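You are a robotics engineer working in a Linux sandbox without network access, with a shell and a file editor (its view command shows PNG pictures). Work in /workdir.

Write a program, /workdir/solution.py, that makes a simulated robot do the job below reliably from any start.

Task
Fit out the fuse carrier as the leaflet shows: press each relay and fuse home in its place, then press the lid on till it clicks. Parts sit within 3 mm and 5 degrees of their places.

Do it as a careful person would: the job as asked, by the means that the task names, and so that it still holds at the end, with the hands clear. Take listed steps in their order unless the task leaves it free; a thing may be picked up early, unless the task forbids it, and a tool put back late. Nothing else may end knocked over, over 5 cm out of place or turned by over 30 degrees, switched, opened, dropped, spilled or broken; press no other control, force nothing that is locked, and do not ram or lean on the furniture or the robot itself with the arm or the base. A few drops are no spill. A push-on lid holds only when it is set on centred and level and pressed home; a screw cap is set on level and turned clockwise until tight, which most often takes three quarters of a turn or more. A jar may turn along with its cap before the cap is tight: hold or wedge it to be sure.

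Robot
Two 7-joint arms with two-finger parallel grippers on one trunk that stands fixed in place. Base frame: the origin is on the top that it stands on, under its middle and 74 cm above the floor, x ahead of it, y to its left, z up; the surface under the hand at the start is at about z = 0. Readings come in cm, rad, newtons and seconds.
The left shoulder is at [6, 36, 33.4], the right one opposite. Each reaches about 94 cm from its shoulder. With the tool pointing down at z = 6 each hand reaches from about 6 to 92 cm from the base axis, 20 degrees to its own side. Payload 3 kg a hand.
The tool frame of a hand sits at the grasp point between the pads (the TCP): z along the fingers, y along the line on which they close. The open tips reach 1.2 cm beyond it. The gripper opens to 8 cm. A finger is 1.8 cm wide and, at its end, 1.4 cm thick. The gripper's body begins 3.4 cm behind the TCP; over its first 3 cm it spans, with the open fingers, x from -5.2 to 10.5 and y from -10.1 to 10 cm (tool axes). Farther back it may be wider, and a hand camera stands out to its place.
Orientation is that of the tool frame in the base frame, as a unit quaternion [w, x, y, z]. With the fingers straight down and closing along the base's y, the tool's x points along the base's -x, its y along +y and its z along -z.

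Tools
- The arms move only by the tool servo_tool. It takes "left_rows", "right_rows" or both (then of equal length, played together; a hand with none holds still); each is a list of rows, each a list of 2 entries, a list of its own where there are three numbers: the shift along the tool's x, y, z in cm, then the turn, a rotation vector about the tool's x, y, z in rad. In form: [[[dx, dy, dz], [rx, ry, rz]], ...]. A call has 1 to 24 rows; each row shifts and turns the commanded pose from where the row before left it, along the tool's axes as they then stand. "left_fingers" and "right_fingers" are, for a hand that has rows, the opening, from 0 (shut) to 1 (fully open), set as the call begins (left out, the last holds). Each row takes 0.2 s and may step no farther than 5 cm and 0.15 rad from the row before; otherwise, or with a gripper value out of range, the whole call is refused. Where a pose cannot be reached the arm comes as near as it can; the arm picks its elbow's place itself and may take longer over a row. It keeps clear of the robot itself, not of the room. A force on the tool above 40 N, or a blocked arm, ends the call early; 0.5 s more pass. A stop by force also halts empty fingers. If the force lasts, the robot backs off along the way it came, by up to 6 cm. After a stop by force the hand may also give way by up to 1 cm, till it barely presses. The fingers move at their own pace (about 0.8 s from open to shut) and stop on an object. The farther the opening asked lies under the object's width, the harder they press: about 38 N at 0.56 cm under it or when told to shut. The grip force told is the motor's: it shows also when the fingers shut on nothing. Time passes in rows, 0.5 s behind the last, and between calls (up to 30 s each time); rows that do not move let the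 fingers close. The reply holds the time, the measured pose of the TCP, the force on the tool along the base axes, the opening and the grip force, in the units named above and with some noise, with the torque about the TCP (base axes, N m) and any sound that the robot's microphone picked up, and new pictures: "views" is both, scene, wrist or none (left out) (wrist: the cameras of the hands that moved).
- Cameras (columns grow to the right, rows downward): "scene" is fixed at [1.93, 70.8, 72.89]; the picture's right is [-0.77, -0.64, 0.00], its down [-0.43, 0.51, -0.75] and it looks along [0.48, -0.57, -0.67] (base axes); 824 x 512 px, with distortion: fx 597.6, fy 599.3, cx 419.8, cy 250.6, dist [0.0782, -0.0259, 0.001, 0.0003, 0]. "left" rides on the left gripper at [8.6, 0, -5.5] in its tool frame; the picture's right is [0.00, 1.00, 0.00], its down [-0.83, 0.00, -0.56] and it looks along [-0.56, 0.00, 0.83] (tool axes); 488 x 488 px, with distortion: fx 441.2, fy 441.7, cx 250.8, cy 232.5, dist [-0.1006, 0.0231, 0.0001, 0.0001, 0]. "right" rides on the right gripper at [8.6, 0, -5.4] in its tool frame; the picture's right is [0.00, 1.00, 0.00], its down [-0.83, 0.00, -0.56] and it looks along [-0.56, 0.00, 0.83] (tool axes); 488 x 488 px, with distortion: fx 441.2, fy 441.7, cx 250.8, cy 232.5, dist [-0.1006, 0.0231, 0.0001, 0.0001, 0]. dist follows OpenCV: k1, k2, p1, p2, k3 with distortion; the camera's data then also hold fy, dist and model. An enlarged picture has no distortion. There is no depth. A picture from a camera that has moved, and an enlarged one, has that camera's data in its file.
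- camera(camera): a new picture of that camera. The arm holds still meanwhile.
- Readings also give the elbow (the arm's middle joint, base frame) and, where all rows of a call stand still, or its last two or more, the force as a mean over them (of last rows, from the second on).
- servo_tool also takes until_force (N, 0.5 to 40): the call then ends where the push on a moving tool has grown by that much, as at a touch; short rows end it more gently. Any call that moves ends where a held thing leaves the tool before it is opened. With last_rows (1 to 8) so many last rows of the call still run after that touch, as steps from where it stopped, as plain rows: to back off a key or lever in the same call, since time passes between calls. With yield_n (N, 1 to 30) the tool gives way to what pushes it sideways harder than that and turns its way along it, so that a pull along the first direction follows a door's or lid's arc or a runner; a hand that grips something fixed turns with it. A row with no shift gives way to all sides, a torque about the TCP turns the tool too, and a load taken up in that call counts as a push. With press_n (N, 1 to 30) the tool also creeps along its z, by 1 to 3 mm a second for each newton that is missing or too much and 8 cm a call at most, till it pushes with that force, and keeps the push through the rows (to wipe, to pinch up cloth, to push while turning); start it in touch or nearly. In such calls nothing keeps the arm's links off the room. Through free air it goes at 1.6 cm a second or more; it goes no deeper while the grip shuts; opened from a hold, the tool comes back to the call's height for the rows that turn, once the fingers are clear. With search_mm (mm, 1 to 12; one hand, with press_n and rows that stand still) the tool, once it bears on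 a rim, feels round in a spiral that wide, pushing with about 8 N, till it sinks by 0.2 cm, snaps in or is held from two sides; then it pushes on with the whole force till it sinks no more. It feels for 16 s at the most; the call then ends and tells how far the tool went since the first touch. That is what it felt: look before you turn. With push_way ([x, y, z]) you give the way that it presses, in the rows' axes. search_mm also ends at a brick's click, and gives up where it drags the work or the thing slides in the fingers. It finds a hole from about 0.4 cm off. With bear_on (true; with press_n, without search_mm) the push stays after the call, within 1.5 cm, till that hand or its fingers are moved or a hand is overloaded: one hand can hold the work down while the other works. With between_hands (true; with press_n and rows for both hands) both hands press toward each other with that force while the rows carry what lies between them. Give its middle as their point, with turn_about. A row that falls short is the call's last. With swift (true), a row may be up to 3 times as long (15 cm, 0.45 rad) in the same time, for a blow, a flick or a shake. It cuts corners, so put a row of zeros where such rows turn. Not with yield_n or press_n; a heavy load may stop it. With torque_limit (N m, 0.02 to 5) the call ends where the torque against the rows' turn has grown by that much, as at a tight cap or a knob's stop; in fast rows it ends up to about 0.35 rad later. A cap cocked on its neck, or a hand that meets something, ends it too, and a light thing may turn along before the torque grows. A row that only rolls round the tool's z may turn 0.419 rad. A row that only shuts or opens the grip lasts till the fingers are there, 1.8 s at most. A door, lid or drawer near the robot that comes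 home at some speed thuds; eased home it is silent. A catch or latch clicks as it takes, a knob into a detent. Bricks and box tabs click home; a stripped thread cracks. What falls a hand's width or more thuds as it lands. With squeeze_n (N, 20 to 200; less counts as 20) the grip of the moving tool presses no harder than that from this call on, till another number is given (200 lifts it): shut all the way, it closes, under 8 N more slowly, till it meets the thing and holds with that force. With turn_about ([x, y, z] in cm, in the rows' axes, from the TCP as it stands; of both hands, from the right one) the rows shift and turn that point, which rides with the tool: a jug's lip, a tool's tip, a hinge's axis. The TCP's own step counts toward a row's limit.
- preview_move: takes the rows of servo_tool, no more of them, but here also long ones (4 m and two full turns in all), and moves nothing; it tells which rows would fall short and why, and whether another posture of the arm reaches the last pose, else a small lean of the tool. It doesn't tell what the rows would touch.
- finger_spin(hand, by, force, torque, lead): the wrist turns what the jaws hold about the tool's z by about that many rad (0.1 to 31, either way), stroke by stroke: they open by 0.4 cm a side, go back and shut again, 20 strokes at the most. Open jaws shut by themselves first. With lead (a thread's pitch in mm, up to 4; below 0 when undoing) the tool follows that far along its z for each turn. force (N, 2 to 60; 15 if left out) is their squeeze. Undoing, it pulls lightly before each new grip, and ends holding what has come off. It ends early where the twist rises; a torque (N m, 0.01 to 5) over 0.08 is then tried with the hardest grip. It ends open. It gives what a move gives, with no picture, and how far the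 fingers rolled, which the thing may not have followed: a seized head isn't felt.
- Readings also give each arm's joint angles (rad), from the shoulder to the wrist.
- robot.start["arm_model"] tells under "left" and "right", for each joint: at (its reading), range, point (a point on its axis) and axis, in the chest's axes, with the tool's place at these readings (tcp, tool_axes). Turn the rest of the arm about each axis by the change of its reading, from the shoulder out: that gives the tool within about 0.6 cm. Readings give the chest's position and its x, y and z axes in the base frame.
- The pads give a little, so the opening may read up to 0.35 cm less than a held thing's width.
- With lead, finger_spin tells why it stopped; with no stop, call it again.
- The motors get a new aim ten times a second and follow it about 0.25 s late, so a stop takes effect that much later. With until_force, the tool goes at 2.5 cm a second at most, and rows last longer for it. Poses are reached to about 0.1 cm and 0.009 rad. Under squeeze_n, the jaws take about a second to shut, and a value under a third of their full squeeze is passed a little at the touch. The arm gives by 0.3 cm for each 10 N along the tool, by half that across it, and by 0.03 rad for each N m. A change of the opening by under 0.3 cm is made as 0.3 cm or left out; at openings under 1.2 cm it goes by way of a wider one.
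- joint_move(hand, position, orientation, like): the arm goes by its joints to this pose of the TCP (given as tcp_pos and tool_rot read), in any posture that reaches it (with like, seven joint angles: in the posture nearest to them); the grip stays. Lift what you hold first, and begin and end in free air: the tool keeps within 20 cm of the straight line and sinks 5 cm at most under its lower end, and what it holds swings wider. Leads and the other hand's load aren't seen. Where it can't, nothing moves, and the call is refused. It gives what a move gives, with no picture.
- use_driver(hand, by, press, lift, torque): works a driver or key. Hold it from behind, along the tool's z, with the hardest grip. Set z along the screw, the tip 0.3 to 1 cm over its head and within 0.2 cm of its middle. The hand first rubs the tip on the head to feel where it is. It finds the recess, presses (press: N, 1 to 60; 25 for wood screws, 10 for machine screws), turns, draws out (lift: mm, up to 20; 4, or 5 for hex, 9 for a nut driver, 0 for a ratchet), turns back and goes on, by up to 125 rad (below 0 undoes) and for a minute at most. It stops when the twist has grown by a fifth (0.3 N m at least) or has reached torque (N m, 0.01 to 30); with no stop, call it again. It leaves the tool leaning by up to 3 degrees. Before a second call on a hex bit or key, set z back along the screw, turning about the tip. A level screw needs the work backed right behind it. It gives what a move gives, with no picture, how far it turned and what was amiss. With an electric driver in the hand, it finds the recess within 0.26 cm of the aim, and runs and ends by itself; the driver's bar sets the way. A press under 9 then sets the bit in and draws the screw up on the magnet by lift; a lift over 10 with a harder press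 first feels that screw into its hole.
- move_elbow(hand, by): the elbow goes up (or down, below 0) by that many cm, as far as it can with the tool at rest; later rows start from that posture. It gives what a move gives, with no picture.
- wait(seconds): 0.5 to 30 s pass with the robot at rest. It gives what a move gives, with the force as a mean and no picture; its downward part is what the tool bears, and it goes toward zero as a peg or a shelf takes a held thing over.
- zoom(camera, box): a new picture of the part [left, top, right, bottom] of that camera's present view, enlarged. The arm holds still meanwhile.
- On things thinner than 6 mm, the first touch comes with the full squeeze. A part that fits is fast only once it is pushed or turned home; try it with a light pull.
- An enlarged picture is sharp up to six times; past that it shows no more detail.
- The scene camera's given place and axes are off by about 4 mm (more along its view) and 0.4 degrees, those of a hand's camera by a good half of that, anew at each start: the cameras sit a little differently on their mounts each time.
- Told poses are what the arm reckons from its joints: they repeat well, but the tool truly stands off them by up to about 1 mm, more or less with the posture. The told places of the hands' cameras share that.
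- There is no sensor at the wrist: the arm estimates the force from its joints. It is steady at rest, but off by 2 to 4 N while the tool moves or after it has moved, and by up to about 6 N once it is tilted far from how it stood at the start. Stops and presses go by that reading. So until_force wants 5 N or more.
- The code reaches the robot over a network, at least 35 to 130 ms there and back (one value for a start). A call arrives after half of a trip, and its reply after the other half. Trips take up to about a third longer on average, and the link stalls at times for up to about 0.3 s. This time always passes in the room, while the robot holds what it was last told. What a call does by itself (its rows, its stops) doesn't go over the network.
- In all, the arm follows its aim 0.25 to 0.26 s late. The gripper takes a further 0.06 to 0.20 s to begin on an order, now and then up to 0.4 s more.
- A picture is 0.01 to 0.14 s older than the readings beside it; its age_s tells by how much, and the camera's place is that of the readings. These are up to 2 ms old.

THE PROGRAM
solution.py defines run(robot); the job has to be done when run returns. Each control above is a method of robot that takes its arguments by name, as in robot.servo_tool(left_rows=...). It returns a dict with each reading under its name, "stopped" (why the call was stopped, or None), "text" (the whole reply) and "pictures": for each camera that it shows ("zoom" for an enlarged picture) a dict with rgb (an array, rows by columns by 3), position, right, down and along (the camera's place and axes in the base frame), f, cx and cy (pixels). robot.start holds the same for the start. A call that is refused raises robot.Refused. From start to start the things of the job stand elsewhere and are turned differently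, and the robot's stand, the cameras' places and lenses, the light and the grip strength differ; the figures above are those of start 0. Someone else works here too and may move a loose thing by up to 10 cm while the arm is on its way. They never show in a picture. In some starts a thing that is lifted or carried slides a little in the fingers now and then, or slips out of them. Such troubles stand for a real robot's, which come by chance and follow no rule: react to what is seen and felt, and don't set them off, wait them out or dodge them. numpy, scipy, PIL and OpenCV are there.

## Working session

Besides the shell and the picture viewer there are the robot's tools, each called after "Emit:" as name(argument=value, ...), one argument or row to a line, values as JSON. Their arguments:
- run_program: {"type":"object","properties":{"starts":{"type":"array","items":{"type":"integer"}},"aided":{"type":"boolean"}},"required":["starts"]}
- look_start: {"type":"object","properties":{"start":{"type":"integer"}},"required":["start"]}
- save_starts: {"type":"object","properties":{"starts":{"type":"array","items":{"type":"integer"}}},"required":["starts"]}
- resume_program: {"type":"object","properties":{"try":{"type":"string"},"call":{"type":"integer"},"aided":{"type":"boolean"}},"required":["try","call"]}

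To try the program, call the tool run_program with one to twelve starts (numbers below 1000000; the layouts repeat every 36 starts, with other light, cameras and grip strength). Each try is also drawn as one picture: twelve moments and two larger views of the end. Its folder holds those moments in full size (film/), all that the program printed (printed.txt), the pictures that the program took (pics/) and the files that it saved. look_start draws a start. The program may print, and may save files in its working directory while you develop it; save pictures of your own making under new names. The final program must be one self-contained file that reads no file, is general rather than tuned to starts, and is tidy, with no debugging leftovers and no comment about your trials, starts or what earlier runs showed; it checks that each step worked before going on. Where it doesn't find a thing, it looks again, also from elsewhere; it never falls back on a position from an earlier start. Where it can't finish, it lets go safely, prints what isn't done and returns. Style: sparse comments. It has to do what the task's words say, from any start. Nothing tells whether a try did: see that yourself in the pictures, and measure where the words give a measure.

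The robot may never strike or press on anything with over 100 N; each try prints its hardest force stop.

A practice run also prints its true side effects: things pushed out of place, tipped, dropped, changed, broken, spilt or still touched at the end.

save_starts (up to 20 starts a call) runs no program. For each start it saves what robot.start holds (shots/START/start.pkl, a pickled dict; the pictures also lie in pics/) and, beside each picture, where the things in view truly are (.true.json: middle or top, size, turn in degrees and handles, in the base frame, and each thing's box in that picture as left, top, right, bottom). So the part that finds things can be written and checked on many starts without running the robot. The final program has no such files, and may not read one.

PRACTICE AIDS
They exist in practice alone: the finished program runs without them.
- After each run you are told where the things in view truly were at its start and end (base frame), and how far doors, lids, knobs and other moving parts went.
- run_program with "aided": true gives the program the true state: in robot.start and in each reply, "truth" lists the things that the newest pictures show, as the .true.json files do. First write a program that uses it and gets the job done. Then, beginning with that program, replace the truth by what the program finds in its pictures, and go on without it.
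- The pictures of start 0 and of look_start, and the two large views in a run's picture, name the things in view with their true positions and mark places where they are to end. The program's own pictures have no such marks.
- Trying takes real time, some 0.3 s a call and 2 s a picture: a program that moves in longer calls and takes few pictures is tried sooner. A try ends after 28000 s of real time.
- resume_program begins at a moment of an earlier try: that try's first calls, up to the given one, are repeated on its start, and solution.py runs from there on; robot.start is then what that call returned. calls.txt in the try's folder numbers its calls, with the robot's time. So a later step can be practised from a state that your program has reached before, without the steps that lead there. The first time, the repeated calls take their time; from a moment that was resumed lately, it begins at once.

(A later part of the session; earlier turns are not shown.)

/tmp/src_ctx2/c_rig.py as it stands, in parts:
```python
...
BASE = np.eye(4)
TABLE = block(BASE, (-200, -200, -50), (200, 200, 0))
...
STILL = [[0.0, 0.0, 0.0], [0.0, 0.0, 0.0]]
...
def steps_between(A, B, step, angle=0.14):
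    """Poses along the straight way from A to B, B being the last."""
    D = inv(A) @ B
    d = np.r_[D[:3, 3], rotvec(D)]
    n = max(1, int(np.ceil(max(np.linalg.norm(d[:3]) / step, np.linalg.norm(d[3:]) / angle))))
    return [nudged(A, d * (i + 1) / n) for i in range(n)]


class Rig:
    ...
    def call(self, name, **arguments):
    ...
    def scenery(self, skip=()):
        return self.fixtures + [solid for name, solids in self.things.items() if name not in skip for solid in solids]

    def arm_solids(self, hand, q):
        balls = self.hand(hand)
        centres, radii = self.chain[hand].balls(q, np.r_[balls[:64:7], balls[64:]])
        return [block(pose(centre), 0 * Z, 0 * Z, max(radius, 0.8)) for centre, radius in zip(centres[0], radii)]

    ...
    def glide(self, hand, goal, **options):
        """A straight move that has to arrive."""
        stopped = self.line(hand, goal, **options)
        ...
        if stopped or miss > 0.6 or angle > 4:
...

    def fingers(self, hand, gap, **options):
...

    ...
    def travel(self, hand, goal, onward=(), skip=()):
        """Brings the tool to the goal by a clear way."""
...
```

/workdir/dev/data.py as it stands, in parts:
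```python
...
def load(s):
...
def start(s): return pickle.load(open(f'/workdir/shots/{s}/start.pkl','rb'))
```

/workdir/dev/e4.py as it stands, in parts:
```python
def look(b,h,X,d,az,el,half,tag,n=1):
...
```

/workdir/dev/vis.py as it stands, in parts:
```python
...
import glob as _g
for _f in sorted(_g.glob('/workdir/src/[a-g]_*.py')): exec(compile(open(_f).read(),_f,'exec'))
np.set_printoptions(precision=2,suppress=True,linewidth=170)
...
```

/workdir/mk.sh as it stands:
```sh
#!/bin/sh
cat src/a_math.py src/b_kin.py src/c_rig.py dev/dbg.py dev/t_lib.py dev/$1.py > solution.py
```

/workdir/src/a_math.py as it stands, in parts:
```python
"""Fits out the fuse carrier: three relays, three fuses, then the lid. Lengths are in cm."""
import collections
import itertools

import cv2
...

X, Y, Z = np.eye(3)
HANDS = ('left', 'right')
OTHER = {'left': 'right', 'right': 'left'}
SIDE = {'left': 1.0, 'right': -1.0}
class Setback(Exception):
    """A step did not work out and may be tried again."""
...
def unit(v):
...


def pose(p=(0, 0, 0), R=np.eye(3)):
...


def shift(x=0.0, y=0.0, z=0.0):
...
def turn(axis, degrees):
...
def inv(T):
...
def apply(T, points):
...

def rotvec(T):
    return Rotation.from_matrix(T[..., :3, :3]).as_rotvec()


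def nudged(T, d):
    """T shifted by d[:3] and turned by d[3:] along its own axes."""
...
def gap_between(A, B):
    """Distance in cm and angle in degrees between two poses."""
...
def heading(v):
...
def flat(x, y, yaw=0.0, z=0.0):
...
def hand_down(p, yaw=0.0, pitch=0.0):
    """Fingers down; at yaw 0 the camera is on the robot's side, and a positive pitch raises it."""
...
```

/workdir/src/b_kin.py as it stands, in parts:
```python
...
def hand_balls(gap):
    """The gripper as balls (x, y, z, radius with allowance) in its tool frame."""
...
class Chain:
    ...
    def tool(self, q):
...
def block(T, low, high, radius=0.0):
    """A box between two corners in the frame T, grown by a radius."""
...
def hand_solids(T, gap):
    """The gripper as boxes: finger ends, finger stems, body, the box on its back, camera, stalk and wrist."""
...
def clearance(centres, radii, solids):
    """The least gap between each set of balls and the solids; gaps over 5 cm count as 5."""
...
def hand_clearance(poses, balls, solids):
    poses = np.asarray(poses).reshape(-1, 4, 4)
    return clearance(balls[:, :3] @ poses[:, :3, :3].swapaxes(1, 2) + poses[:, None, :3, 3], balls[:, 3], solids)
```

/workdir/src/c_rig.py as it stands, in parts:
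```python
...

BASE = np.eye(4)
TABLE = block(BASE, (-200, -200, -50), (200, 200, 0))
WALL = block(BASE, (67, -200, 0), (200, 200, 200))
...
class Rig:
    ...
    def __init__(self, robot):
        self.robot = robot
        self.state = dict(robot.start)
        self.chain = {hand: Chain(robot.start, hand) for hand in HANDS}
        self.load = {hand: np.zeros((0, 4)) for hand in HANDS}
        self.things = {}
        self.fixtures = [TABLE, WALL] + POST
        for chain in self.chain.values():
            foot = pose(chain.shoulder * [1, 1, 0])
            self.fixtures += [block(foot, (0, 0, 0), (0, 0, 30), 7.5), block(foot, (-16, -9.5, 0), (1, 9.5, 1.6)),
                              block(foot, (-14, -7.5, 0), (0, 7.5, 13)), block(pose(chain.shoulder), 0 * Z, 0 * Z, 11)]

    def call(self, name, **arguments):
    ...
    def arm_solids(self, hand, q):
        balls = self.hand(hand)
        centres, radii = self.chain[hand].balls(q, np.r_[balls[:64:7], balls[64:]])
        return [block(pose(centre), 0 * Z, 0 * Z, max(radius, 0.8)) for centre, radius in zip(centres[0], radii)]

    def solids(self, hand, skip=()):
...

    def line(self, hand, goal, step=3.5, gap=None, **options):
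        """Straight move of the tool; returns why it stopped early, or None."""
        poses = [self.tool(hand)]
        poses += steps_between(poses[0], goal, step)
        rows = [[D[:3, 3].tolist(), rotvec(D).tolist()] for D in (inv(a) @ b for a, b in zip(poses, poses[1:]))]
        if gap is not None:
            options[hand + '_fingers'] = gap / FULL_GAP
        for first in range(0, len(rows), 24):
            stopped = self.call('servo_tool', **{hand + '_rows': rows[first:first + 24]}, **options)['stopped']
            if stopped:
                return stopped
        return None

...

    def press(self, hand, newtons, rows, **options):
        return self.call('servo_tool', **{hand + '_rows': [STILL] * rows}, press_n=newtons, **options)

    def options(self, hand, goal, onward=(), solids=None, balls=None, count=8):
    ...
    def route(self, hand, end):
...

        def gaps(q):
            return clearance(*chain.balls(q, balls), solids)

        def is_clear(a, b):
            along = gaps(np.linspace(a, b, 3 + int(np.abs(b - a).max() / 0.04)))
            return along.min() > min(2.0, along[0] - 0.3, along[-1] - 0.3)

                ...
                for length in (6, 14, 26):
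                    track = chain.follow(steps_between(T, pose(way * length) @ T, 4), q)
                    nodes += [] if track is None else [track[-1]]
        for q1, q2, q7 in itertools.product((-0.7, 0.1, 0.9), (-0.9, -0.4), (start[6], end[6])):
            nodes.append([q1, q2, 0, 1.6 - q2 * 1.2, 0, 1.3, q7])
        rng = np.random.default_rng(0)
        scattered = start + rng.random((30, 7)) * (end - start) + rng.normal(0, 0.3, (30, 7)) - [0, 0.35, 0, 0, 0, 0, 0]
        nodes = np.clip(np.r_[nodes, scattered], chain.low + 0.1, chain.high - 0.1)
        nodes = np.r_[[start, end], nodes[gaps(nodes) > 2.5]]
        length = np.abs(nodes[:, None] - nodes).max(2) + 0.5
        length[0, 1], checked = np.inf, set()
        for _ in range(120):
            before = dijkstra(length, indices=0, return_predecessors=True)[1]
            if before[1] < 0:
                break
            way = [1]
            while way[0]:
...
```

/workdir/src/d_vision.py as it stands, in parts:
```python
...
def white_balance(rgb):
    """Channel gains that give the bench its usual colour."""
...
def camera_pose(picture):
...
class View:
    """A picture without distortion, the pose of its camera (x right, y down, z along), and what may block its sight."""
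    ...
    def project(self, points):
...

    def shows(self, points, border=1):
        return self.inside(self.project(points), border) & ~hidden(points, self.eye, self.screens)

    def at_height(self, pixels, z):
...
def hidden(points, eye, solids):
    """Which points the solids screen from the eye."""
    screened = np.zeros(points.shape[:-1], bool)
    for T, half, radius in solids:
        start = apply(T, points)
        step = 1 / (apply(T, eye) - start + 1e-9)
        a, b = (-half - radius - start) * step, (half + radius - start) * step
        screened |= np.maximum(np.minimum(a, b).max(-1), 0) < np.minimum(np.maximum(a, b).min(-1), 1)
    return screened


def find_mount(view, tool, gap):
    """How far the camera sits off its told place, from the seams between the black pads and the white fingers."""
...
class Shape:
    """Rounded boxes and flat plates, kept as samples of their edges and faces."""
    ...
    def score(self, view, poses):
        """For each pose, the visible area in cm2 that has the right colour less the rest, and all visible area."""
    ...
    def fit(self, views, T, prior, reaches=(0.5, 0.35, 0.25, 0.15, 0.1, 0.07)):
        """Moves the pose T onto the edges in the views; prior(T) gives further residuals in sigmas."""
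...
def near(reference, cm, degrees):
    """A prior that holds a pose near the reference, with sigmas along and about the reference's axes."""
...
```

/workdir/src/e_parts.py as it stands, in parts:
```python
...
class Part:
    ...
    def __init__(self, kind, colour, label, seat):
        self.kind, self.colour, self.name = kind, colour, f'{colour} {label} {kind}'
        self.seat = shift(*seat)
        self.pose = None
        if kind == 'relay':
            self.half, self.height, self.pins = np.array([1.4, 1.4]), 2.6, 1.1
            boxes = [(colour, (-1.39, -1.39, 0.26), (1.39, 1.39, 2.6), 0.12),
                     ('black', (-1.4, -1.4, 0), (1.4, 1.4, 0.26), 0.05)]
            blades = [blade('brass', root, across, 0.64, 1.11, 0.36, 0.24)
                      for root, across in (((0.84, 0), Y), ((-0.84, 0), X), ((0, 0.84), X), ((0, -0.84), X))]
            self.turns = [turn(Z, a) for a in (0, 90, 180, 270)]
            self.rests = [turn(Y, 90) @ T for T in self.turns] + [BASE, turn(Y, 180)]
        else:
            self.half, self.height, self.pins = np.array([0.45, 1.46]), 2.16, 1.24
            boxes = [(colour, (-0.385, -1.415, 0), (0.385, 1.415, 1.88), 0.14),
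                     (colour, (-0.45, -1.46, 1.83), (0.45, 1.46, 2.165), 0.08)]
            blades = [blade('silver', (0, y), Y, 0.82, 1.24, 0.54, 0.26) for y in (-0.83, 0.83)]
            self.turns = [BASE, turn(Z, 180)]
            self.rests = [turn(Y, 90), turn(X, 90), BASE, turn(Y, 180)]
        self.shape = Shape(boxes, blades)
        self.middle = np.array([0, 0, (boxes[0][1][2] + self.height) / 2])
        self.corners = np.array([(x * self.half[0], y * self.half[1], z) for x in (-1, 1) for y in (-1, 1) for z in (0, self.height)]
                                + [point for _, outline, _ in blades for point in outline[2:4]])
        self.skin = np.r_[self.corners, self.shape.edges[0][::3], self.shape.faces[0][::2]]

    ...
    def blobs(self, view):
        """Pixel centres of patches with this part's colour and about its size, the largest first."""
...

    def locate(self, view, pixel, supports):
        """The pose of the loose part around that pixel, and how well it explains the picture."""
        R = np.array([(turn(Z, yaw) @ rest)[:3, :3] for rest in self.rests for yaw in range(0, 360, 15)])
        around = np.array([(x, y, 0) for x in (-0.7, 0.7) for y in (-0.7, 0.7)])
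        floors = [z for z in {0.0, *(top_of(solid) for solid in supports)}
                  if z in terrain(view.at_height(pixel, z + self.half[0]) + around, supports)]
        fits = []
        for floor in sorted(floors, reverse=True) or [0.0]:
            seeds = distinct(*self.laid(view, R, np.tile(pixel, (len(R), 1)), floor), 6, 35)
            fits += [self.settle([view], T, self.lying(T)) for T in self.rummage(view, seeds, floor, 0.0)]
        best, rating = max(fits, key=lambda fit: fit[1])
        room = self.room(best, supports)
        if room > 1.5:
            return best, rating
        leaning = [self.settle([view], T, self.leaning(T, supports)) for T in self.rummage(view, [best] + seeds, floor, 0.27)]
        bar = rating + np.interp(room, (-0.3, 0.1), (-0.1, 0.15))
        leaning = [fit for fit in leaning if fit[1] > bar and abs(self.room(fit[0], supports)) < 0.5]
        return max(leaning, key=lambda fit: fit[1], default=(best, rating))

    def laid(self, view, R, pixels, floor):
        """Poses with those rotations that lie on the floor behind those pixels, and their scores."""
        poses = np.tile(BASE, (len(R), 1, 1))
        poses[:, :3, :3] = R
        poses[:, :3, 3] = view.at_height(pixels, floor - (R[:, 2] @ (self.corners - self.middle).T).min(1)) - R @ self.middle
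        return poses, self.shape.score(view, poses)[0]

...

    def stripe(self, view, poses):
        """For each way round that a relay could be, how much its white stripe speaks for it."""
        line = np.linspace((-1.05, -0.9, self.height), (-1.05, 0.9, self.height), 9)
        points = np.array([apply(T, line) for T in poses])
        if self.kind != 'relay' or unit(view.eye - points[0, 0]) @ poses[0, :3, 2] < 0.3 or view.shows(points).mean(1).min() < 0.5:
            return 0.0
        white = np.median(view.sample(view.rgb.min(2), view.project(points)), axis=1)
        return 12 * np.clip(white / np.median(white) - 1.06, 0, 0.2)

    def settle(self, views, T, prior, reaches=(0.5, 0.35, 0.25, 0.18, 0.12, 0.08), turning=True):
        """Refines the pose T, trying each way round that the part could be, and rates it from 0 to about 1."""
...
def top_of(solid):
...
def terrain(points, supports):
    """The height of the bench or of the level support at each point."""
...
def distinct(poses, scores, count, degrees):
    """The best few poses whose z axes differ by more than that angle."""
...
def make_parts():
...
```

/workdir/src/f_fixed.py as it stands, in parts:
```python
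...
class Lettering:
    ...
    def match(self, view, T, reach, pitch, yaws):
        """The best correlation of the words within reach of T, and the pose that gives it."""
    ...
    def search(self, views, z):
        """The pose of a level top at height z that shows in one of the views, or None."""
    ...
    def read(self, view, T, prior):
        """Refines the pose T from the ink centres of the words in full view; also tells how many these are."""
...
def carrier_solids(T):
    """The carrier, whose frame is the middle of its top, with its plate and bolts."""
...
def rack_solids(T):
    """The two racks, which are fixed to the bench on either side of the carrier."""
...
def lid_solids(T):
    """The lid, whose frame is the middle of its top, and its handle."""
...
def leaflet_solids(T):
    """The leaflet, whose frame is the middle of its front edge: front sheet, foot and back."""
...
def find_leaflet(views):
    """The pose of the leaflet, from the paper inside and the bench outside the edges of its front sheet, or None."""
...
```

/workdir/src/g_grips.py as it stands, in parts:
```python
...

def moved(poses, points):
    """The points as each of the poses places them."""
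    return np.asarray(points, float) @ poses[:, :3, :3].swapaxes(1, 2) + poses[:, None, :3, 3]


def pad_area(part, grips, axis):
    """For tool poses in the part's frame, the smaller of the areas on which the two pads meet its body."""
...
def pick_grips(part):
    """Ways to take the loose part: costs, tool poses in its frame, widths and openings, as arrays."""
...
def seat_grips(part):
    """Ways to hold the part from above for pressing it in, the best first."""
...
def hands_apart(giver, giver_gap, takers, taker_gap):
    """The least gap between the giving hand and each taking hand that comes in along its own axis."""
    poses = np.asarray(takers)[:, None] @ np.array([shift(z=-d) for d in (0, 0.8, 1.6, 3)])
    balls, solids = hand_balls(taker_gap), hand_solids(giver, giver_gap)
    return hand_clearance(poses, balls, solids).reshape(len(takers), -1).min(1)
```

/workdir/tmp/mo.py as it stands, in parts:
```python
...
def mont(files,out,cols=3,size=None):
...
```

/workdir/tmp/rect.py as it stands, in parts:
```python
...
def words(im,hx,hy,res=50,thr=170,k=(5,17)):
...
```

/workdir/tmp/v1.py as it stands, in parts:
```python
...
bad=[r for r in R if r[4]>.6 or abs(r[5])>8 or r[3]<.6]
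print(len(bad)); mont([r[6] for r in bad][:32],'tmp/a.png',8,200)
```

```bash
cd /workdir && python - <<'E'
def sub(f,a,b):
    s=open(f).read(); assert s.count(a)==1,(f,a,s.count(a)); open(f,'w').write(s.replace(a,b))
sub('src/a_math.py',"X, Y, Z = np.eye(3)\n","X, Y, Z = np.eye(3)\nBASE = np.eye(4)\n")
sub('src/a_math.py',"import collections\n","import collections\nimport heapq\n")
sub('src/a_math.py',"def rotvec(T):",'''def moved(poses, points):
    """The points as each of the poses places them."""
    return np.asarray(points, float) @ poses[:, :3, :3].swapaxes(1, 2) + poses[:, None, :3, 3]


def rotvec(T):''')
sub('src/g_grips.py','''def moved(poses, points):
    """The points as each of the poses places them."""
    return np.asarray(points, float) @ poses[:, :3, :3].swapaxes(1, 2) + poses[:, None, :3, 3]


''','')
sub('src/b_kin.py','''    poses = np.asarray(poses).reshape(-1, 4, 4)
    return clearance(balls[:, :3] @ poses[:, :3, :3].swapaxes(1, 2) + poses[:, None, :3, 3], balls[:, 3], solids)''',
'''    poses = np.asarray(poses)
    return clearance(moved(poses.reshape(-1, 4, 4), balls[:, :3]), balls[:, 3], solids).reshape(poses.shape[:-2])''')
sub('src/g_grips.py',"return hand_clearance(poses, balls, solids).reshape(len(takers), -1).min(1)","return hand_clearance(poses, balls, solids).min(1)")
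sub('src/d_vision.py',"a, b = (-half - radius - start) * step, (half + radius - start) * step","a, b = (-half - 0.75 * radius - start) * step, (half + 0.75 * radius - start) * step")
sub('src/d_vision.py','''    def shows(self''','''    def covers(self, solid):
        """Whether some of the solid may be in the picture."""
        T, half, radius = solid
        local, size = apply(inv(self.pose), inv(T)[:3, 3]), np.linalg.norm(half) + radius
        axis = unit(np.r_[self.size / 2 - self.centre, self.f])
        depth = local @ axis
        return depth > -size and np.linalg.norm(local - depth * axis) < 1.3 * size + 0.71 * self.size[0] / self.f * max(depth, 0)

    def shows(self''')
f='src/c_rig.py'
sub(f,"BASE = np.eye(4)\n","")
sub(f,"block(foot, (0, 0, 0), (0, 0, 30), 7.5), block(foot","block(foot, 0 * Z, 30 * Z, 7.5), block(foot, 0 * Z, 6 * Z, 9), block(foot")
sub(f,'''        self.things = {}
''','''        self.things = {}
        self.clutter = 28.0
        self.lens = robot.start['pictures']
        self.camera = {hand: inv(self.tool(hand)) @ camera_pose(self.lens[hand]) for hand in HANDS}
        self.mount = {hand: BASE for hand in HANDS}
        self.tints = {hand: [] for hand in HANDS}
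''')
sub(f,'''        balls = self.hand(hand)
        centres, radii = self.chain[hand].balls(q, np.r_[balls[:64:7], balls[64:]])
        return [block(pose(centre), 0 * Z, 0 * Z, max(radius, 0.8)) for centre, radius in zip(centres[0], radii)]
''','''        centres, radii = self.chain[hand].balls(q, np.zeros((0, 4)))
        return (hand_solids(self.chain[hand].tool(q)[0], self.gap(hand))
                + [block(pose(centre), 0 * Z, 0 * Z, radius) for centre, radius in zip(centres[0], radii)])
''')
sub(f,'''    def line(self, hand, goal, step=3.5, gap=None, **options):
        """Straight move of the tool; returns why it stopped early, or None."""
        poses = [self.tool(hand)]
        poses += steps_between(poses[0], goal, step)
        rows = [[D[:3, 3].tolist(), rotvec(D).tolist()] for D in (inv(a) @ b for a, b in zip(poses, poses[1:]))]
''','''    def look(self, hand, point=None, half=3.3, skip=()):
        """A view from the hand's camera: all it sees, or half cm to each side of the point."""
        lens = self.lens[hand]
        size = len(lens['rgb'])
        centre, reach = np.full(2, size / 2), size / 2
        if point is not None:
            local = apply(inv(self.tool(hand) @ self.camera[hand]), point)
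            ray = local[:2] / max(local[2], 1)
            reach = np.clip(lens['f'] * half / max(local[2], 1), size / 12, size / 2)
            centre = np.clip(ray * (1 + lens['dist'][0] * min(ray @ ray, 1)) * lens['f'] + [lens['cx'], lens['cy']], reach, size - reach)
        picture = self.call('zoom', camera=hand, box=[int(v) for v in (*(centre - reach), *(centre + reach))])['pictures']['zoom']
        tint = white_balance(picture['rgb']) if point is None and len(self.tints[hand]) < 4 else None
        self.tints[hand] += [] if tint is None else [tint]
        view = View(picture, self.mount[hand], np.mean(self.tints[hand] or [1.0], 0))
        solids = hand_solids(self.tool(hand), self.gap(hand))[:4] + self.solids(hand, skip)[1:]
        view.screens = [solid for solid in solids if view.covers(solid)]
        seen(self, hand, picture, view)  #DBG
        return view

    def rows(self, hand, goal, step):
        poses = [self.tool(hand)]
        poses += steps_between(poses[0], goal, step)
        return [[D[:3, 3].tolist(), rotvec(D).tolist()] for D in (inv(a) @ b for a, b in zip(poses, poses[1:]))]

    def can_reach(self, hand, goal):
        return 'fall short' not in self.call('preview_move', **{hand + '_rows': self.rows(hand, goal, 1.5)[:24]})['text']

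    def line(self, hand, goal, step=3.5, gap=None, **options):
        """Straight move of the tool; returns why it stopped early, or None."""
        rows = self.rows(hand, goal, step)
''')
sub(f,'''        def gaps(q):
            return clearance(*chain.balls(q, balls), solids)
''','''        def gaps(q):
            centres, radii = chain.balls(q, balls)
            return np.c_[clearance(centres, radii, solids), (centres[..., 2] - radii).min(1) - self.clutter]
''')
sub(f,"return along.min() > min(2.0, along[0] - 0.3, along[-1] - 0.3)","return (along.min(0) > np.minimum(np.minimum(along[0], along[-1]) - 0.3, 2.0)).all()")
sub(f,"nodes[gaps(nodes) > 2.5]","nodes[gaps(nodes).min(1) > 2.5]")
sub(f,'''    def press(self, hand, newtons, rows, **options):
        return self.call('servo_tool', **{hand + '_rows': [STILL] * rows}, press_n=newtons, **options)
''','''    def creep(self, hand, goal):
        """A slow move to the goal that also takes up what the joints' friction leaves over."""
        self.glide(hand, goal, step=1.5)
        for _ in range(2):
            self.call('wait', seconds=0.5)
            miss = inv(self.tool(hand)) @ goal
            if np.linalg.norm(miss[:3, 3]) < 0.07:
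                break
            self.line(hand, nudged(self.tool(hand), 0.5 * np.r_[miss[:3, 3], rotvec(miss)]))

    def press(self, hand, newtons, rows, **options):
        """Pushes straight down; returns the reply's text."""
        down = (-self.tool(hand)[2, :3]).tolist()
        return self.call('servo_tool', **{hand + '_rows': [STILL] * rows}, press_n=newtons, push_way=down, **options)['text']
''')
f='src/e_parts.py'
sub(f,"        self.pose = None\n","        self.pose, self.view, self.leads, self.seated = None, None, [], False\n")
sub(f,'''    def locate(self, view, pixel, supports):''','''    def floors(self, view, pixel, supports):
        """The heights on which a part around that pixel may be lying, the highest first."""
        around = np.array([(x, y, 0) for x in (-0.7, 0.7) for y in (-0.7, 0.7)])
        heights = sorted({0.0, *(top_of(solid) for solid in supports)}, reverse=True)
        return [z for z in heights if z in terrain(view.at_height(pixel, z + self.half[0]) + around, supports)] or [0.0]

    def spots(self, view, supports):
        """Points where this part may be, the likeliest first."""
        found = []
        for pixel in self.blobs(view)[:6]:
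            floor = self.floors(view, pixel, supports)[0]
            point = view.at_height(pixel, floor + self.half[0])
            if view.shows(point[None])[0]:
                found.append((self.laid(view, self.attitudes, pixel, floor)[1].max(), point))
        return [point for score, point in sorted(found, key=lambda f: -f[0]) if score > 0.5]

    def locate(self, view, pixel, supports):''')
sub(f,'''        R = np.array([(turn(Z, yaw) @ rest)[:3, :3] for rest in self.rests for yaw in range(0, 360, 15)])
        around = np.array([(x, y, 0) for x in (-0.7, 0.7) for y in (-0.7, 0.7)])
        floors = [z for z in {0.0, *(top_of(solid) for solid in supports)}
                  if z in terrain(view.at_height(pixel, z + self.half[0]) + around, supports)]
        fits = []
        for floor in sorted(floors, reverse=True) or [0.0]:
            seeds = distinct(*self.laid(view, R, np.tile(pixel, (len(R), 1)), floor), 6, 35)
''','''        fits = []
        for floor in self.floors(view, pixel, supports):
            seeds = distinct(*self.laid(view, self.attitudes, pixel, floor), 6, 35)
''')
sub(f,"        poses[:, :3, :3] = R\n","        poses[:, :3, :3], pixels = R, np.broadcast_to(pixels, (len(R), 2))\n")
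sub(f,"        self.shape = Shape(boxes, blades)\n","        self.attitudes = np.array([(turn(Z, yaw) @ rest)[:3, :3] for rest in self.rests for yaw in range(0, 360, 15)])\n        self.shape = Shape(boxes, blades)\n")
sub(f,'''    def stripe(self''','''    def squared(self, grasp):
        """The pose in the tool frame that the part takes between the pads when it is gripped about so."""
        across = grasp[:3, np.abs(grasp[1, :2]).argmax()]
        grasp = pose(grasp[:3, 3], cv2.Rodrigues(np.cross(across * np.sign(across[1]), Y))[0] @ grasp[:3, :3])
        return shift(y=-apply(grasp, self.middle)[1]) @ grasp

    def in_hand(self, view, tool, grasp):
        """The pose in the tool frame of the part that was last held so and may have slid, and its rating."""
        steps = np.array(list(itertools.product(np.linspace(-0.9, 0.9, 7), np.linspace(-0.9, 0.9, 7), np.linspace(-32, 32, 9))))
        guesses = np.array([shift(x, 0, z) @ turn(Y, angle) @ grasp for x, z, angle in steps])
        scores = self.shape.score(view, tool @ guesses)[0] - np.abs(steps) @ [0.3, 0.3, 0.01]
        fits = []
        for guess, bonus in ((grasp, 0.05), (guesses[scores.argmax()], 0.0)):
            held = near(tool, (0.4, 0.06, 0.4), (1.2, 7, 1.2))
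            T, rating = self.settle([view], tool @ guess, lambda P: held(P @ inv(guess)), (0.3, 0.25, 0.18, 0.12, 0.08, 0.06))
            fits.append((rating + bonus, inv(tool) @ T))
        return max(fits, key=lambda fit: fit[0])[::-1]

    def stripe(self''')
E
cat > src/h_job.py <<'E'

# ---------------------------------------------------------------- finding things

SURVEY = [(37, 6), (19, 20), (34, 39)]
SEARCH = [(30, 0), (42, 22), (42, -22), (16, 16), (16, -16), (26, 44), (26, -44), (46, 44), (46, -44),
          (3, 15), (3, -15), (12, 56), (12, -56), (58, 30), (58, -30), (36, 64), (36, -64)]
FOUND = 0.42


def parking(hand):
    return hand_down((30, SIDE[hand] * 66, 42), SIDE[hand] * 50)


class Scout(Rig):
    """Finds the things on the bench and keeps track of them."""

    def __init__(self, robot):
        super().__init__(robot)
        self.parts = make_parts()
        self.carrier = self.lid = self.holder = self.held = self.grasp = None
        self.sights = []

    def supports(self):
        return self.things['carrier'] + self.things['racks'] + self.things.get('lid', [])[:1]

    def note_carrier(self, T):
        self.carrier = T
        self.things.update(carrier=carrier_solids(T), racks=rack_solids(T))

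    def note_lid(self, T):
        self.lid = T
        self.things['lid'] = [] if T is None else lid_solids(T)

    def note(self, part, T, leads=()):
        part.pose, part.leads = T, list(leads) if T is None else [apply(T, part.middle)]
        rough = [block(pose(lead), (-2.2, -2.2, -1.5), (2.2, 2.2, part.half[0])) for lead in part.leads[:1]]
        self.things[part.name] = rough if T is None else part.solids(T)

    def park(self, hand):
        if gap_between(self.tool(hand), parking(hand))[0] > 3:
            self.travel(hand, parking(hand))

    def aimed(self, hand, point, distance, yaw, pitch):
        """The tool pose from which the camera has the point a little above the middle of its picture."""
        T = hand_down((0, 0, 0), yaw, pitch)
        return pose(point - apply(T @ self.camera[hand], (0, -0.08 * distance, distance))) @ T

    def watch(self, point, distance):
        """Brings a camera to where it sees the point, from another side than lately; returns its hand."""
        around = point + np.array([(x, y, 0) for x in (-1.3, 0, 1.3) for y in (-1.3, 0, 1.3)])
        screens = [solid for solid in self.scenery()[1:] if distance_to(point, solid) > 0]
        choices = []
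        for hand, yaw, pitch in itertools.product(HANDS, range(0, 360, 30), (8, 25)):
            goal = self.aimed(hand, point, distance, yaw, pitch)
            eye = apply(goal, self.camera[hand][:3, 3])
            cost = (6 * hidden(around, eye, screens).mean() + 0.02 * pitch + 0.02 * np.linalg.norm(goal[:3, 3] - self.tool(hand)[:3, 3])
                    + 3 * sum(np.linalg.norm(eye - old) < 0.4 * distance for old in self.sights))
            for _, strain in itertools.islice(self.options(hand, goal, solids=self.scenery(), count=2), 1):
                choices.append((cost + strain, hand, goal, eye))
        for _, hand, goal, eye in sorted(choices, key=lambda choice: choice[0])[:3]:
            try:
                self.park(OTHER[hand])
                self.travel(hand, goal)
                self.sights.append(eye)
                return hand
            except Setback as setback:
                print(setback)
        return None

    def survey(self):
        """Calibrates both cameras and finds the carrier, the leaflet, the lid and about where the parts are."""
        views = []
        for hand in HANDS:
            self.line(hand, shift(z=max(40 - self.tool(hand)[2, 3], 0.1)) @ self.tool(hand), gap=6.4)
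        for hand in HANDS:
            self.park(OTHER[hand])
            for x, y in SURVEY:
                self.travel(hand, self.aimed(hand, np.array([x, SIDE[hand] * y, 0]), 48, 0, 30))
                if self.mount[hand] is BASE:
                    self.mount[hand] = pose(find_mount(self.look(hand), self.tool(hand), self.gap(hand)))
                    self.fingers(hand, 0)
                views.append(self.look(hand))
        carrier, leaflet = CARRIER_WORDS.search(views, CARRIER_TOP), find_leaflet(views)
        for x, y in SEARCH:
            if carrier is not None and leaflet is not None:
                break
            hand = self.watch(np.array([x, y, 0.0]), 52)
            views += [self.look(hand)] if hand else []
            carrier = CARRIER_WORDS.search(views[-1:], CARRIER_TOP) if carrier is None else carrier
            leaflet = find_leaflet(views) if leaflet is None else leaflet
        if carrier is None:
            raise Setback('the carrier was not found')
        self.note_carrier(carrier)
        self.things['leaflet'] = [] if leaflet is None else leaflet_solids(leaflet)
        self.note_lid(LID_WORDS.search(views, LID_TOP))
        self.clutter = 5.0
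        for view in views:
            view.screens += self.things['leaflet']
            for part in self.parts:
                self.glimpse(part, view)

    def glimpse(self, part, view):
        """Updates about where the part may be; returns the spots that this view offers."""
        screens, view.screens = view.screens, [s for s in view.screens if not any(s is own for own in self.things.get(part.name, ()))]
        spots = part.spots(view, self.supports())
        if part.pose is None or not any(np.linalg.norm(spot - part.leads[0]) < 2 for spot in spots):
            unseen = [lead for lead in part.leads if not view.shows(lead + np.r_[np.eye(3), -np.eye(3)[:2]], 8).all()]
            if part.pose is None or not unseen:
                self.note(part, None, spots[:2] + unseen + spots[2:])
        view.screens = screens
        return spots

    def examine(self, hand, part, spots):
        """Looks closely at the spots till the part is at one of them."""
        for spot in spots[:3]:
            view = self.look(hand, spot, 3.6, skip=[part.name])
            for pixel in sorted(part.blobs(view), key=lambda p: np.linalg.norm(p - view.project(spot)))[:1]:
                T, rating = part.locate(view, pixel, self.supports())
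                report('examine', self, part, view, T, rating)  #DBG
                if rating > FOUND:
                    self.note(part, T)
                    part.view = view
                    return True
            if part.pose is None:
                self.note(part, None, [lead for lead in part.leads if np.linalg.norm(lead - spot) > 2])
        return False

    def check_lid(self, view):
        """Follows the lid, should it have been moved."""
        view.screens = [s for s in view.screens if not any(s is own for own in self.things['lid'])]
        known = self.lid is not None
        if known and LID_WORDS.match(view, self.lid, 0.7, 0.15, (-2, 0, 2))[0] > 0.55:
            return
        found = LID_WORDS.search([view], LID_TOP)
        if found is not None or (known and view.shows(apply(self.lid, LID_WORDS.words[:, :3] * [1, 1, 0] + 0.1 * Z), 15).all()):
            self.note_lid(found)

    def find(self, part):
        """Measures where the part and its neighbours lie now."""
        self.sights, places = [], [(np.array([x, y, 1.0]), 44) for x, y in SEARCH * 2]
        last = part.leads[0] if part.leads else self.carrier[:3, 3]
        places.sort(key=lambda place: np.linalg.norm(place[0] - last))
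        places = [(last, 40)] + places[::2] + places[1::2]
        for tries in range(len(places) + 4):
            point, distance = (part.leads[0], 28) if part.leads and tries % 3 < 2 else places.pop(0) if places else (last, 28)
            hand = self.watch(point, distance)
            if hand is None:
                continue
            if self.gap(hand) > 1:
                self.fingers(hand, 0)
            view = self.look(hand)
            spots = {other: self.glimpse(other, view) for other in self.parts if not other.seated}
            self.check_lid(view)
            if self.examine(hand, part, spots.pop(part)):
                for other in spots:
                    self.examine(hand, other, [spot for spot in spots[other] if np.linalg.norm(spot - part.leads[0]) < 14])
                return
        raise Setback(f'the {part.name} was not found')
E
sed -i 's/distance_to(point, solid)/distance(point, solid)/; s/def aimed(self, hand, point, distance, yaw/def aimed(self, hand, point, away, yaw/; s/(0, -0.08 \* distance, distance)/(0, -0.08 * away, away)/; s/def watch(self, point, distance)/def watch(self, point, away)/; s/self.aimed(hand, point, distance, yaw/self.aimed(hand, point, away, yaw/; s/0.4 \* distance for/0.4 * away for/; s/point, distance = (part/point, away = (part/; s/self.watch(point, distance)/self.watch(point, away)/' src/h_job.py; mv src/h_job.py src/h_scout.py
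cat > src/i_plan.py <<'E'


# ---------------------------------------------------------------- planning

Pick = collections.namedtuple('Pick', 'cost hand goal back width opening')
DETOUR = 3.0


def crowding(gap):
    """The cost of passing obstacles by that gap."""
    return np.interp(gap, (0.15, 0.3, 0.6, 1.2), (3.0, 1.5, 0.5, 0.0))


class Planner(Scout):
    """Chooses grips and places that keep both arms clear of everything."""

    def __init__(self, robot):
        super().__init__(robot)
        self.failures = []

    def strain(self, hand, start, end, gap, skip=()):
        """How awkward the best posture is for a straight move of the hand, or None if there is none."""
        options = self.options(hand, start, steps_between(start, end, 3), self.scenery(skip), hand_balls(gap), count=4)
        return min((strain for _, strain in itertools.islice(options, 2)), default=None)

    def shyness(self, hand, goal):
        """A cost for poses like those that have failed."""
        gaps = [gap_between(goal, failed) for other, failed in self.failures if other == hand]
        return sum(2.0 for cm, degrees in gaps if cm < 2.5 and degrees < 14)

    def seating_cost(self, hand, part, grip, width):
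        """The cost of pressing the part in with the tool at that pose in its frame, or None if that cannot be done."""
        goal = self.carrier @ part.seat @ grip
        way = np.array([shift(z=z) @ goal for z in (0, 1, 2.5, 4.5)])
        gap = hand_clearance(way, hand_balls(width + 0.3), self.scenery([part.name])).min()
        strain = self.strain(hand, way[-1], goal, width, [part.name]) if gap > 0.1 and grip[2, 2] < -0.8 else None
        return None if strain is None else strain + 0.3 * crowding(gap) + self.shyness(hand, goal)

    def takeover(self, giver, part, grip, width, known):
        """The best grip for the other hand on a part that the giver holds with its tool at that pose in the part's frame."""
        apart = np.full(len(part.grips), -1.0)
        for opening in {taker.opening for taker in part.grips}:
            some = [i for i, taker in enumerate(part.grips) if taker.opening == opening]
            apart[some] = hands_apart(grip, width, [part.grips[i].pose for i in some], opening)
        costs = np.array([taker.cost for taker in part.grips]) + 1.5 * crowding(apart + 0.3)
        best = None
        for i in [i for i in np.argsort(costs) if apart[i] > 0.25][:40]:
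            if best and costs[i] > best.cost:
                break
            taker, key = part.grips[i], (giver, i)
            if key not in known:
                known[key] = self.seating_cost(OTHER[giver], part, taker.pose, taker.width)
            if known[key] is not None and (not best or costs[i] + known[key] < best.cost):
                best = taker._replace(cost=costs[i] + known[key])
        return best

    def clear_picks(self, part):
        """Yields grips on the loose part that the hand can come down to, the best first."""
        costs, grips, sizes = pick_grips(part)
        body = hand_balls(3)[64:]
        looms = (grips[:, 2, :3] @ body[:, :3].T + body[:, 3]).max(1) + grips[:, 2, 3] - part.height
        upright = (grips[:, 2, 2] < -0.9) & (grips[:, 2, 3] > 1.6)
        direct = (looms < 2.9) | upright
        costs = costs + DETOUR * ~direct
        order, heap = np.argsort(costs), []
        solids = [solid for solid in self.scenery([part.name])[1:] if distance(part.leads[0], solid) < 32]
        for batch in np.array_split(order, len(order) // 500 + 1):
            while heap and heap[0][0] < costs[batch[0]]:
                yield heapq.heappop(heap)[2:]
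            for opening in np.unique(sizes[batch, 1]):
                balls, some = hand_balls(opening), batch[sizes[batch, 1] == opening]
                goals = part.pose @ grips[some]
                clear = ((hand_clearance(goals, balls, solids) > 0.15) & (hand_clearance(goals, balls[64:], [TABLE]) > 0.6)
                         & (hand_clearance(goals, balls[:64], part.solids(part.pose)) > 0.1))
                some, goals = some[clear], goals[clear]
                for j, ways in enumerate((-goals[:, :3, 2], np.tile(Z, (len(goals), 1))) if len(some) else ()):
                    paths = np.repeat(goals[:, None], 6, 1)
                    paths[..., :3, 3] += (ways / ways[:, 2:])[:, None] * np.array([0, 0.7, 1.5, 2.7, 4.5, 7])[:, None]
                    gaps = hand_clearance(paths, balls, solids).min(1)
                    gaps[hand_clearance(paths[:, 1:4], balls[:64], part.solids(part.pose)).min(1) < 0.1] = 0
                    for i, path, gap in zip(some[gaps > 0.15], paths[gaps > 0.15], gaps[gaps > 0.15]):
                        cost = costs[i] + crowding(gap) + 0.05 * j
                        heapq.heappush(heap, (cost, (i, j), Pick(cost, None, path[0], path[-1], *sizes[i]), direct[i], upright[i]))
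        while heap:
            yield heapq.heappop(heap)[2:]

    def plan_pick(self, part, hands=HANDS):
        """The best way to pick the part up, or None."""
        best, strains, known, checks = None, {}, {}, 0
        for pick, direct, upright in self.clear_picks(part):
            if len(strains) > 240 or (best and (pick.cost > best.cost - 0.4 or checks > 24)):
                break
            for hand in hands:
                key = hand, tuple(pick.goal[:3, :3].round(2).ravel()), tuple(pick.back[:2, 3].round() // 3)
                if key not in strains:
                    strains[key] = self.strain(hand, pick.back, pick.goal, pick.opening, [part.name])
                if strains[key] is None:
                    continue
                cost = pick.cost + strains[key] + self.shyness(hand, pick.goal)
                if direct and not upright and (not best or cost < best.cost):
                    taker = self.takeover(hand, part, inv(part.pose) @ pick.goal, pick.width, known)
                    cost, checks = cost + (min(0.6 * taker.cost - 1, DETOUR) if taker else DETOUR), checks + 1
                if not best or cost < best.cost:
                    best = pick._replace(cost=cost, hand=hand)
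        return best

    def plan_meeting(self, giver, part, taker):
        """A pose for the part in free air where both hands hold it at ease, and the giver's posture."""
        grip, side, best = inv(self.grasp), SIDE[giver], (np.inf, None, None)
        across = grip[:2, 2] if np.linalg.norm(grip[:2, 2]) > 0.3 else grip[:2, 0]
        facing = turn(Z, -90 * side - heading(across))
        low = [block(BASE, (-99, -99, 0), (99, 99, self.clutter + 1))]
        for tilt, (x, y, z), yaw in itertools.product((30, 15, 50, 75), ((27, 0, 19), (33, 0, 22), (24, -9, 21), (24, 9, 21), (30, 0, 32)), (-30, 0, -55)):
            T = flat(x, y, yaw * side, z) @ turn(X, tilt * side) @ facing
            goal, other = T @ grip, T @ taker.pose
            for q, strain in itertools.islice(self.options(giver, goal, [goal @ shift(z=-3), goal @ shift(z=-7)], self.scenery() + low, count=3), 1):
                solids = self.scenery() + low + self.arm_solids(giver, q)
                for _, more in itertools.islice(self.options(OTHER[giver], other @ shift(z=-7), [other @ shift(z=-3), other], solids,
                                                             hand_balls(taker.opening), count=3), 1):
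                    cost = strain + more + 0.03 * z + self.shyness(giver, goal)
                    best = min(best, (cost, T, q), key=lambda choice: choice[0])
        return best[1:]

    def plan_put_down(self, hand, part):
        """A tool pose that lays the held part on a free patch of the bench, from where it is easy to take."""
        rests = [rest @ way for rest in part.rests for way in part.turns]
        rest = min(rests, key=lambda T: (T @ inv(self.grasp))[2, 2] - 0.35 * (abs(T[2, 2]) < 0.5 and part.half @ np.abs(T[2, :2]) < 1.45))
        rest = shift(*-apply(rest, part.middle)[:2], 0.05 - apply(rest, part.corners)[:, 2].min()) @ rest
        laying = rest @ inv(self.grasp)
        laying[2, 3] += max(0.1 - hand_clearance(laying, hand_balls(self.gap(hand) + 1.5), [TABLE]), 0)
        retake = hand_down((0, 0, 1.7), heading(rest[:3, 2]), -15)
        solids, here, choices = self.scenery([part.name])[1:], self.tool(hand)[:2, 3], []
        for x, y in itertools.product(range(16, 50, 4), range(-52, 53, 4)):
            if min(distance(np.array([x, y, 1.0]), solid) for solid in solids) > 5.5:
                spots = np.array([flat(x, y, yaw) for yaw in range(0, 360, 30)])
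                gaps = np.minimum(hand_clearance(spots @ laying, hand_balls(5), solids), hand_clearance(spots @ retake, hand_balls(5), solids))
                choices += [(0.02 * np.linalg.norm(here - (x, y)) + 0.03 * abs(x - 34) - 0.2 * gap, spot) for spot, gap in zip(spots, gaps) if gap > 1.5]
        best = np.inf, None
        for cost, spot in sorted(choices, key=lambda choice: choice[0])[:150:2]:
            strain = self.strain(hand, shift(z=7) @ spot @ laying, spot @ laying, 5)
            if strain is not None and cost + strain < best[0]:
                again = [self.strain(other, shift(z=7) @ spot @ retake, spot @ retake, 5) for other in HANDS]
                cost += strain + min((s for s in again if s is not None), default=9) + self.shyness(hand, spot @ laying)
                best = min(best, (cost, spot @ laying), key=lambda choice: choice[0])
        return best[1]
E
python - <<'E'
def sub(f,a,b):
    s=open(f).read(); assert s.count(a)==1,(f,a,s.count(a)); open(f,'w').write(s.replace(a,b))
sub('/workdir/src/e_parts.py',"        self.skin =","        self.grips = seat_grips(self)\n        self.skin =")
s=open('/workdir/dev/vis.py').read()
s=s.replace("for _f in sorted(_g.glob('/workdir/src/[a-g]_*.py'))","for _f in [_g.glob(f'/workdir/src/{c}_*.py')[0] for c in 'abdefgchi']")
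open('/workdir/dev/vis.py','w').write(s)
E
cat > dev/off.py <<'E'
exec(open('/workdir/dev/vis.py').read())
FX=pickle.load(open('/workdir/tmp/fixed.pkl','rb')); FITS=pickle.load(open('/workdir/tmp/fits.pkl','rb'))
class Fake:
    def __init__(s,n): s.start=start(n)
def world(s):
    j=Planner(Fake(s)); r=FX[s]; j.note_carrier(flat(*r['C'][:2,3],0,4.4)); j.note_lid(r['L']); j.things['leaflet']=leaflet_solids(r['F']); j.clutter=5
    for p in j.parts:
        c=[f for f in FITS if f[0]==s and f[1]==p.colour and f[2] is not None]
        if c: j.note(p,max(c,key=lambda f:f[3]-.02*abs(f[5])-.3*f[4])[2])
    return j
E
cat > tmp/g2.py <<'E'
exec(open('dev/off.py').read())
from multiprocessing import Pool
def one(s):
    j=world(s); out=[]
    for p in j.parts:
        if p.pose is None: out.append(f'{s} {p.colour} unknown'); continue
        t=time.time(); k=j.plan_pick(p); t=time.time()-t
        o=f'{s} {p.colour} {p.leads[0].round(1)} '
        if k is None: o+='NONE'
        else:
            g=inv(p.pose)@k.goal; tk=j.takeover(k.hand,p,g,k.width,{})
            o+=f'{k.hand[0]} c{k.cost:.1f} tilt{np.degrees(np.arccos(-k.goal[2,2])):.0f} op{k.opening-k.width:.1f} '+(f'direct {tk.cost:.1f}' if tk else 'RELOC')
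        out.append(o+f' t{t:.1f}')
        j.note(p,j.carrier@p.seat)
    return out
R=sum(Pool(2).map(one,range(int(sys.argv[1]),int(sys.argv[2])),1),[])
open('tmp/g2.txt','w').write('\n'.join(R))
print(len(R),sum('direct' in r for r in R),sum('RELOC' in r for r in R),sum('NONE' in r for r in R))
E
time python tmp/g2.py 0 4; cat tmp/g2.txt
```

```text
24 14 7 3
0 yellow [38.2 -5.8  1.7] r c3.6 tilt11 op1.6 RELOC t0.6
0 green [34.7 40.8  1.4] l c2.2 tilt15 op1.6 direct 1.9 t3.2
0 grey [37.3 31.7  1.4] r c1.0 tilt15 op1.6 direct 2.0 t1.5
0 blue [35.6 14.6  0.8] r c6.6 tilt6 op1.6 RELOC t0.3
0 red [ 14.8 -21.7   0.4] l c2.9 tilt15 op1.6 direct 1.6 t0.3
0 orange [40.9  9.   0.5] l c6.7 tilt0 op1.6 RELOC t0.1
1 yellow [25.5 15.2  1.6] r c1.2 tilt5 op1.6 direct 1.7 t0.9
1 green [31.6 34.7  1.4] l c5.6 tilt51 op1.6 direct 2.5 t2.5
1 grey [10.6 15.8  1.4] r c2.7 tilt17 op1.6 direct 1.8 t3.1
1 blue [18.4  0.3  0.4] r c6.2 tilt0 op1.6 RELOC t0.2
1 red [47.6 -8.1  0.4] NONE t0.1
1 orange [37.6 -7.7  0.7] l c6.4 tilt9 op1.6 RELOC t0.1
2 yellow [29.8 17.9  1.4] r c2.6 tilt17 op1.6 direct 1.9 t1.0
2 green [14.3  3.9  1.4] r c2.0 tilt15 op1.6 direct 2.2 t3.8
2 grey [ 0.2 18.5  1.4] l c2.8 tilt50 op1.6 direct 2.3 t5.0
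2 blue [ 33.  -39.8   0.4] r c3.6 tilt15 op1.6 direct 1.8 t0.5
2 red [ 15.8 -13.5   0.4] NONE t0.1
2 orange [ 29.1 -11.7   1.1] NONE t0.2
3 yellow [ 26.6 -23.    1.8] l c4.8 tilt12 op1.0 direct 2.7 t1.8
3 green [29.4  7.7  1.4] r c1.3 tilt15 op1.6 direct 1.9 t3.6
3 grey [ 11.3 -11.5   1.4] r c2.3 tilt15 op1.6 direct 2.1 t4.0
3 blue [10.2  2.7  0.4] r c6.3 tilt15 op1.6 direct 1.6 t0.8
3 red [ 11.4 -20.9   0.4] l c5.8 tilt20 op1.6 RELOC t0.1
3 orange [ 34.3 -23.1   0.4] l c8.2 tilt0 op0.6 RELOC t0.2
real	0m20.135s
user	0m36.672s
sys	0m0.233s
```

```bash
cd /workdir && time python tmp/g2.py 0 36; grep -E "NONE|unknown" tmp/g2.txt; awk '{for(i=1;i<=NF;i++) if($i ~ /^c[0-9]/){c=substr($i,2)+0; if(c>7.5) print}}' tmp/g2.txt
cat > tmp/g3.py <<'E'
exec(open('dev/off.py').read())
ims=[]
for l in open('tmp/g2.txt'):
    if 'NONE' not in l: continue
    s,col=l.split()[:2]; s=int(s); j=world(s); p=[p for p in j.parts if p.colour==col][0]; c=p.leads[0]
    g=np.linspace(-13,13,260); P=np.stack(np.meshgrid(c[0]-g,c[1]-g,indexing='ij'),-1); H=np.zeros(P.shape[:2])
    im=np.full((260,260,3),255,np.uint8)
    for z in (.3,.8,1.5,3,5,7,10,14):
        Q=np.dstack([P,H*0+z]); ins=np.min([distance(Q,so) for so in j.scenery([p.name])[1:]],0)<0
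        im[ins]=int(220-z*13)
    Q=np.dstack([P,H*0+c[2]]); im[np.min([distance(Q,so) for so in p.solids(p.pose)],0)<.05]=(0,0,255)
    cv2.putText(im,f'{s} {col} {np.degrees(np.arccos(p.pose[2,2])):.0f}',(3,18),0,.6,(255,0,0),2); im[0]=0; im[:,0]=0; ims.append(im)
mont(ims,'tmp/a.png',6)
E
python tmp/g3.py
```

```text
216 122 66 28
1 red [47.6 -8.1  0.4] NONE t0.1
2 red [ 15.8 -13.5   0.4] NONE t0.1
2 orange [ 29.1 -11.7   1.1] NONE t0.2
5 green [27.1  2.9  2. ] NONE t3.0
5 orange [ 12.3 -24.6   0.5] NONE t0.1
9 red [ 15.9 -24.9   0.4] NONE t0.1
9 orange [ 16.9 -41.3   0.4] NONE t0.1
10 grey [27.9 12.9  2. ] NONE t3.7
11 green [37.5 -2.7  1.7] NONE t3.7
13 red [25.9 -8.8  0.7] NONE t0.4
13 orange [9.4 0.7 0.4] NONE t0.1
14 blue [40.6  0.6  0.5] NONE t0.2
15 red [22.3  5.5  0.7] NONE t0.3
16 grey [28.  23.2  2. ] NONE t4.5
17 red [38.1 -3.6  0.7] NONE t0.4
19 orange [37.3 -4.9  0.8] NONE t0.3
20 blue [35.7 -1.7  0.4] NONE t0.2
21 blue [9.3 3.8 0.4] NONE t0.1
22 blue [ 37.4 -11.3   0.7] NONE t0.3
24 blue [ 37.7 -13.5   0.7] NONE t0.3
24 orange [ 22.5 -21.4   0.7] NONE t0.3
25 blue [ 21.8 -16.7   1. ] NONE t0.2
29 orange [22.3  4.8  0.7] NONE t0.4
31 blue [ 22.4 -10.9   0.8] NONE t0.3
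33 orange [14.3 -8.7  0.4] NONE t0.2
34 green [17.4 -3.8  1.7] NONE t4.9
34 blue [32.5 -5.5  0.7] NONE t0.4
35 orange [42.1 -2.6  0.5] NONE t0.2
3 orange [ 34.3 -23.1   0.4] l c8.2 tilt0 op0.6 RELOC t0.2
7 green [ 12.4 -19.5   1.8] l c10.7 tilt23 op1.6 direct 4.6 t5.0
7 orange [  2.2 -19.2   0.5] l c8.1 tilt9 op1.6 RELOC t0.5
9 blue [32.2  4.4  0.8] l c9.1 tilt5 op1.6 RELOC t0.8
12 orange [39.1 -1.7  0.4] r c7.9 tilt0 op1.0 RELOC t0.3
16 red [34.5 -1.9  0.4] r c7.8 tilt10 op1.6 RELOC t0.2
22 red [ 21.8 -16.6   0.7] l c9.6 tilt9 op1.6 RELOC t0.3
24 red [ 37.8 -34.3   0.4] r c12.4 tilt41 op1.6 RELOC t0.2
27 green [10.2 25.   1.4] r c8.0 tilt41 op1.0 RELOC t2.4
30 orange [11.2 -6.2  0.5] l c7.6 tilt1 op1.6 RELOC t0.3
real	2m45.487s
user	5m8.407s
sys	0m0.880s
```

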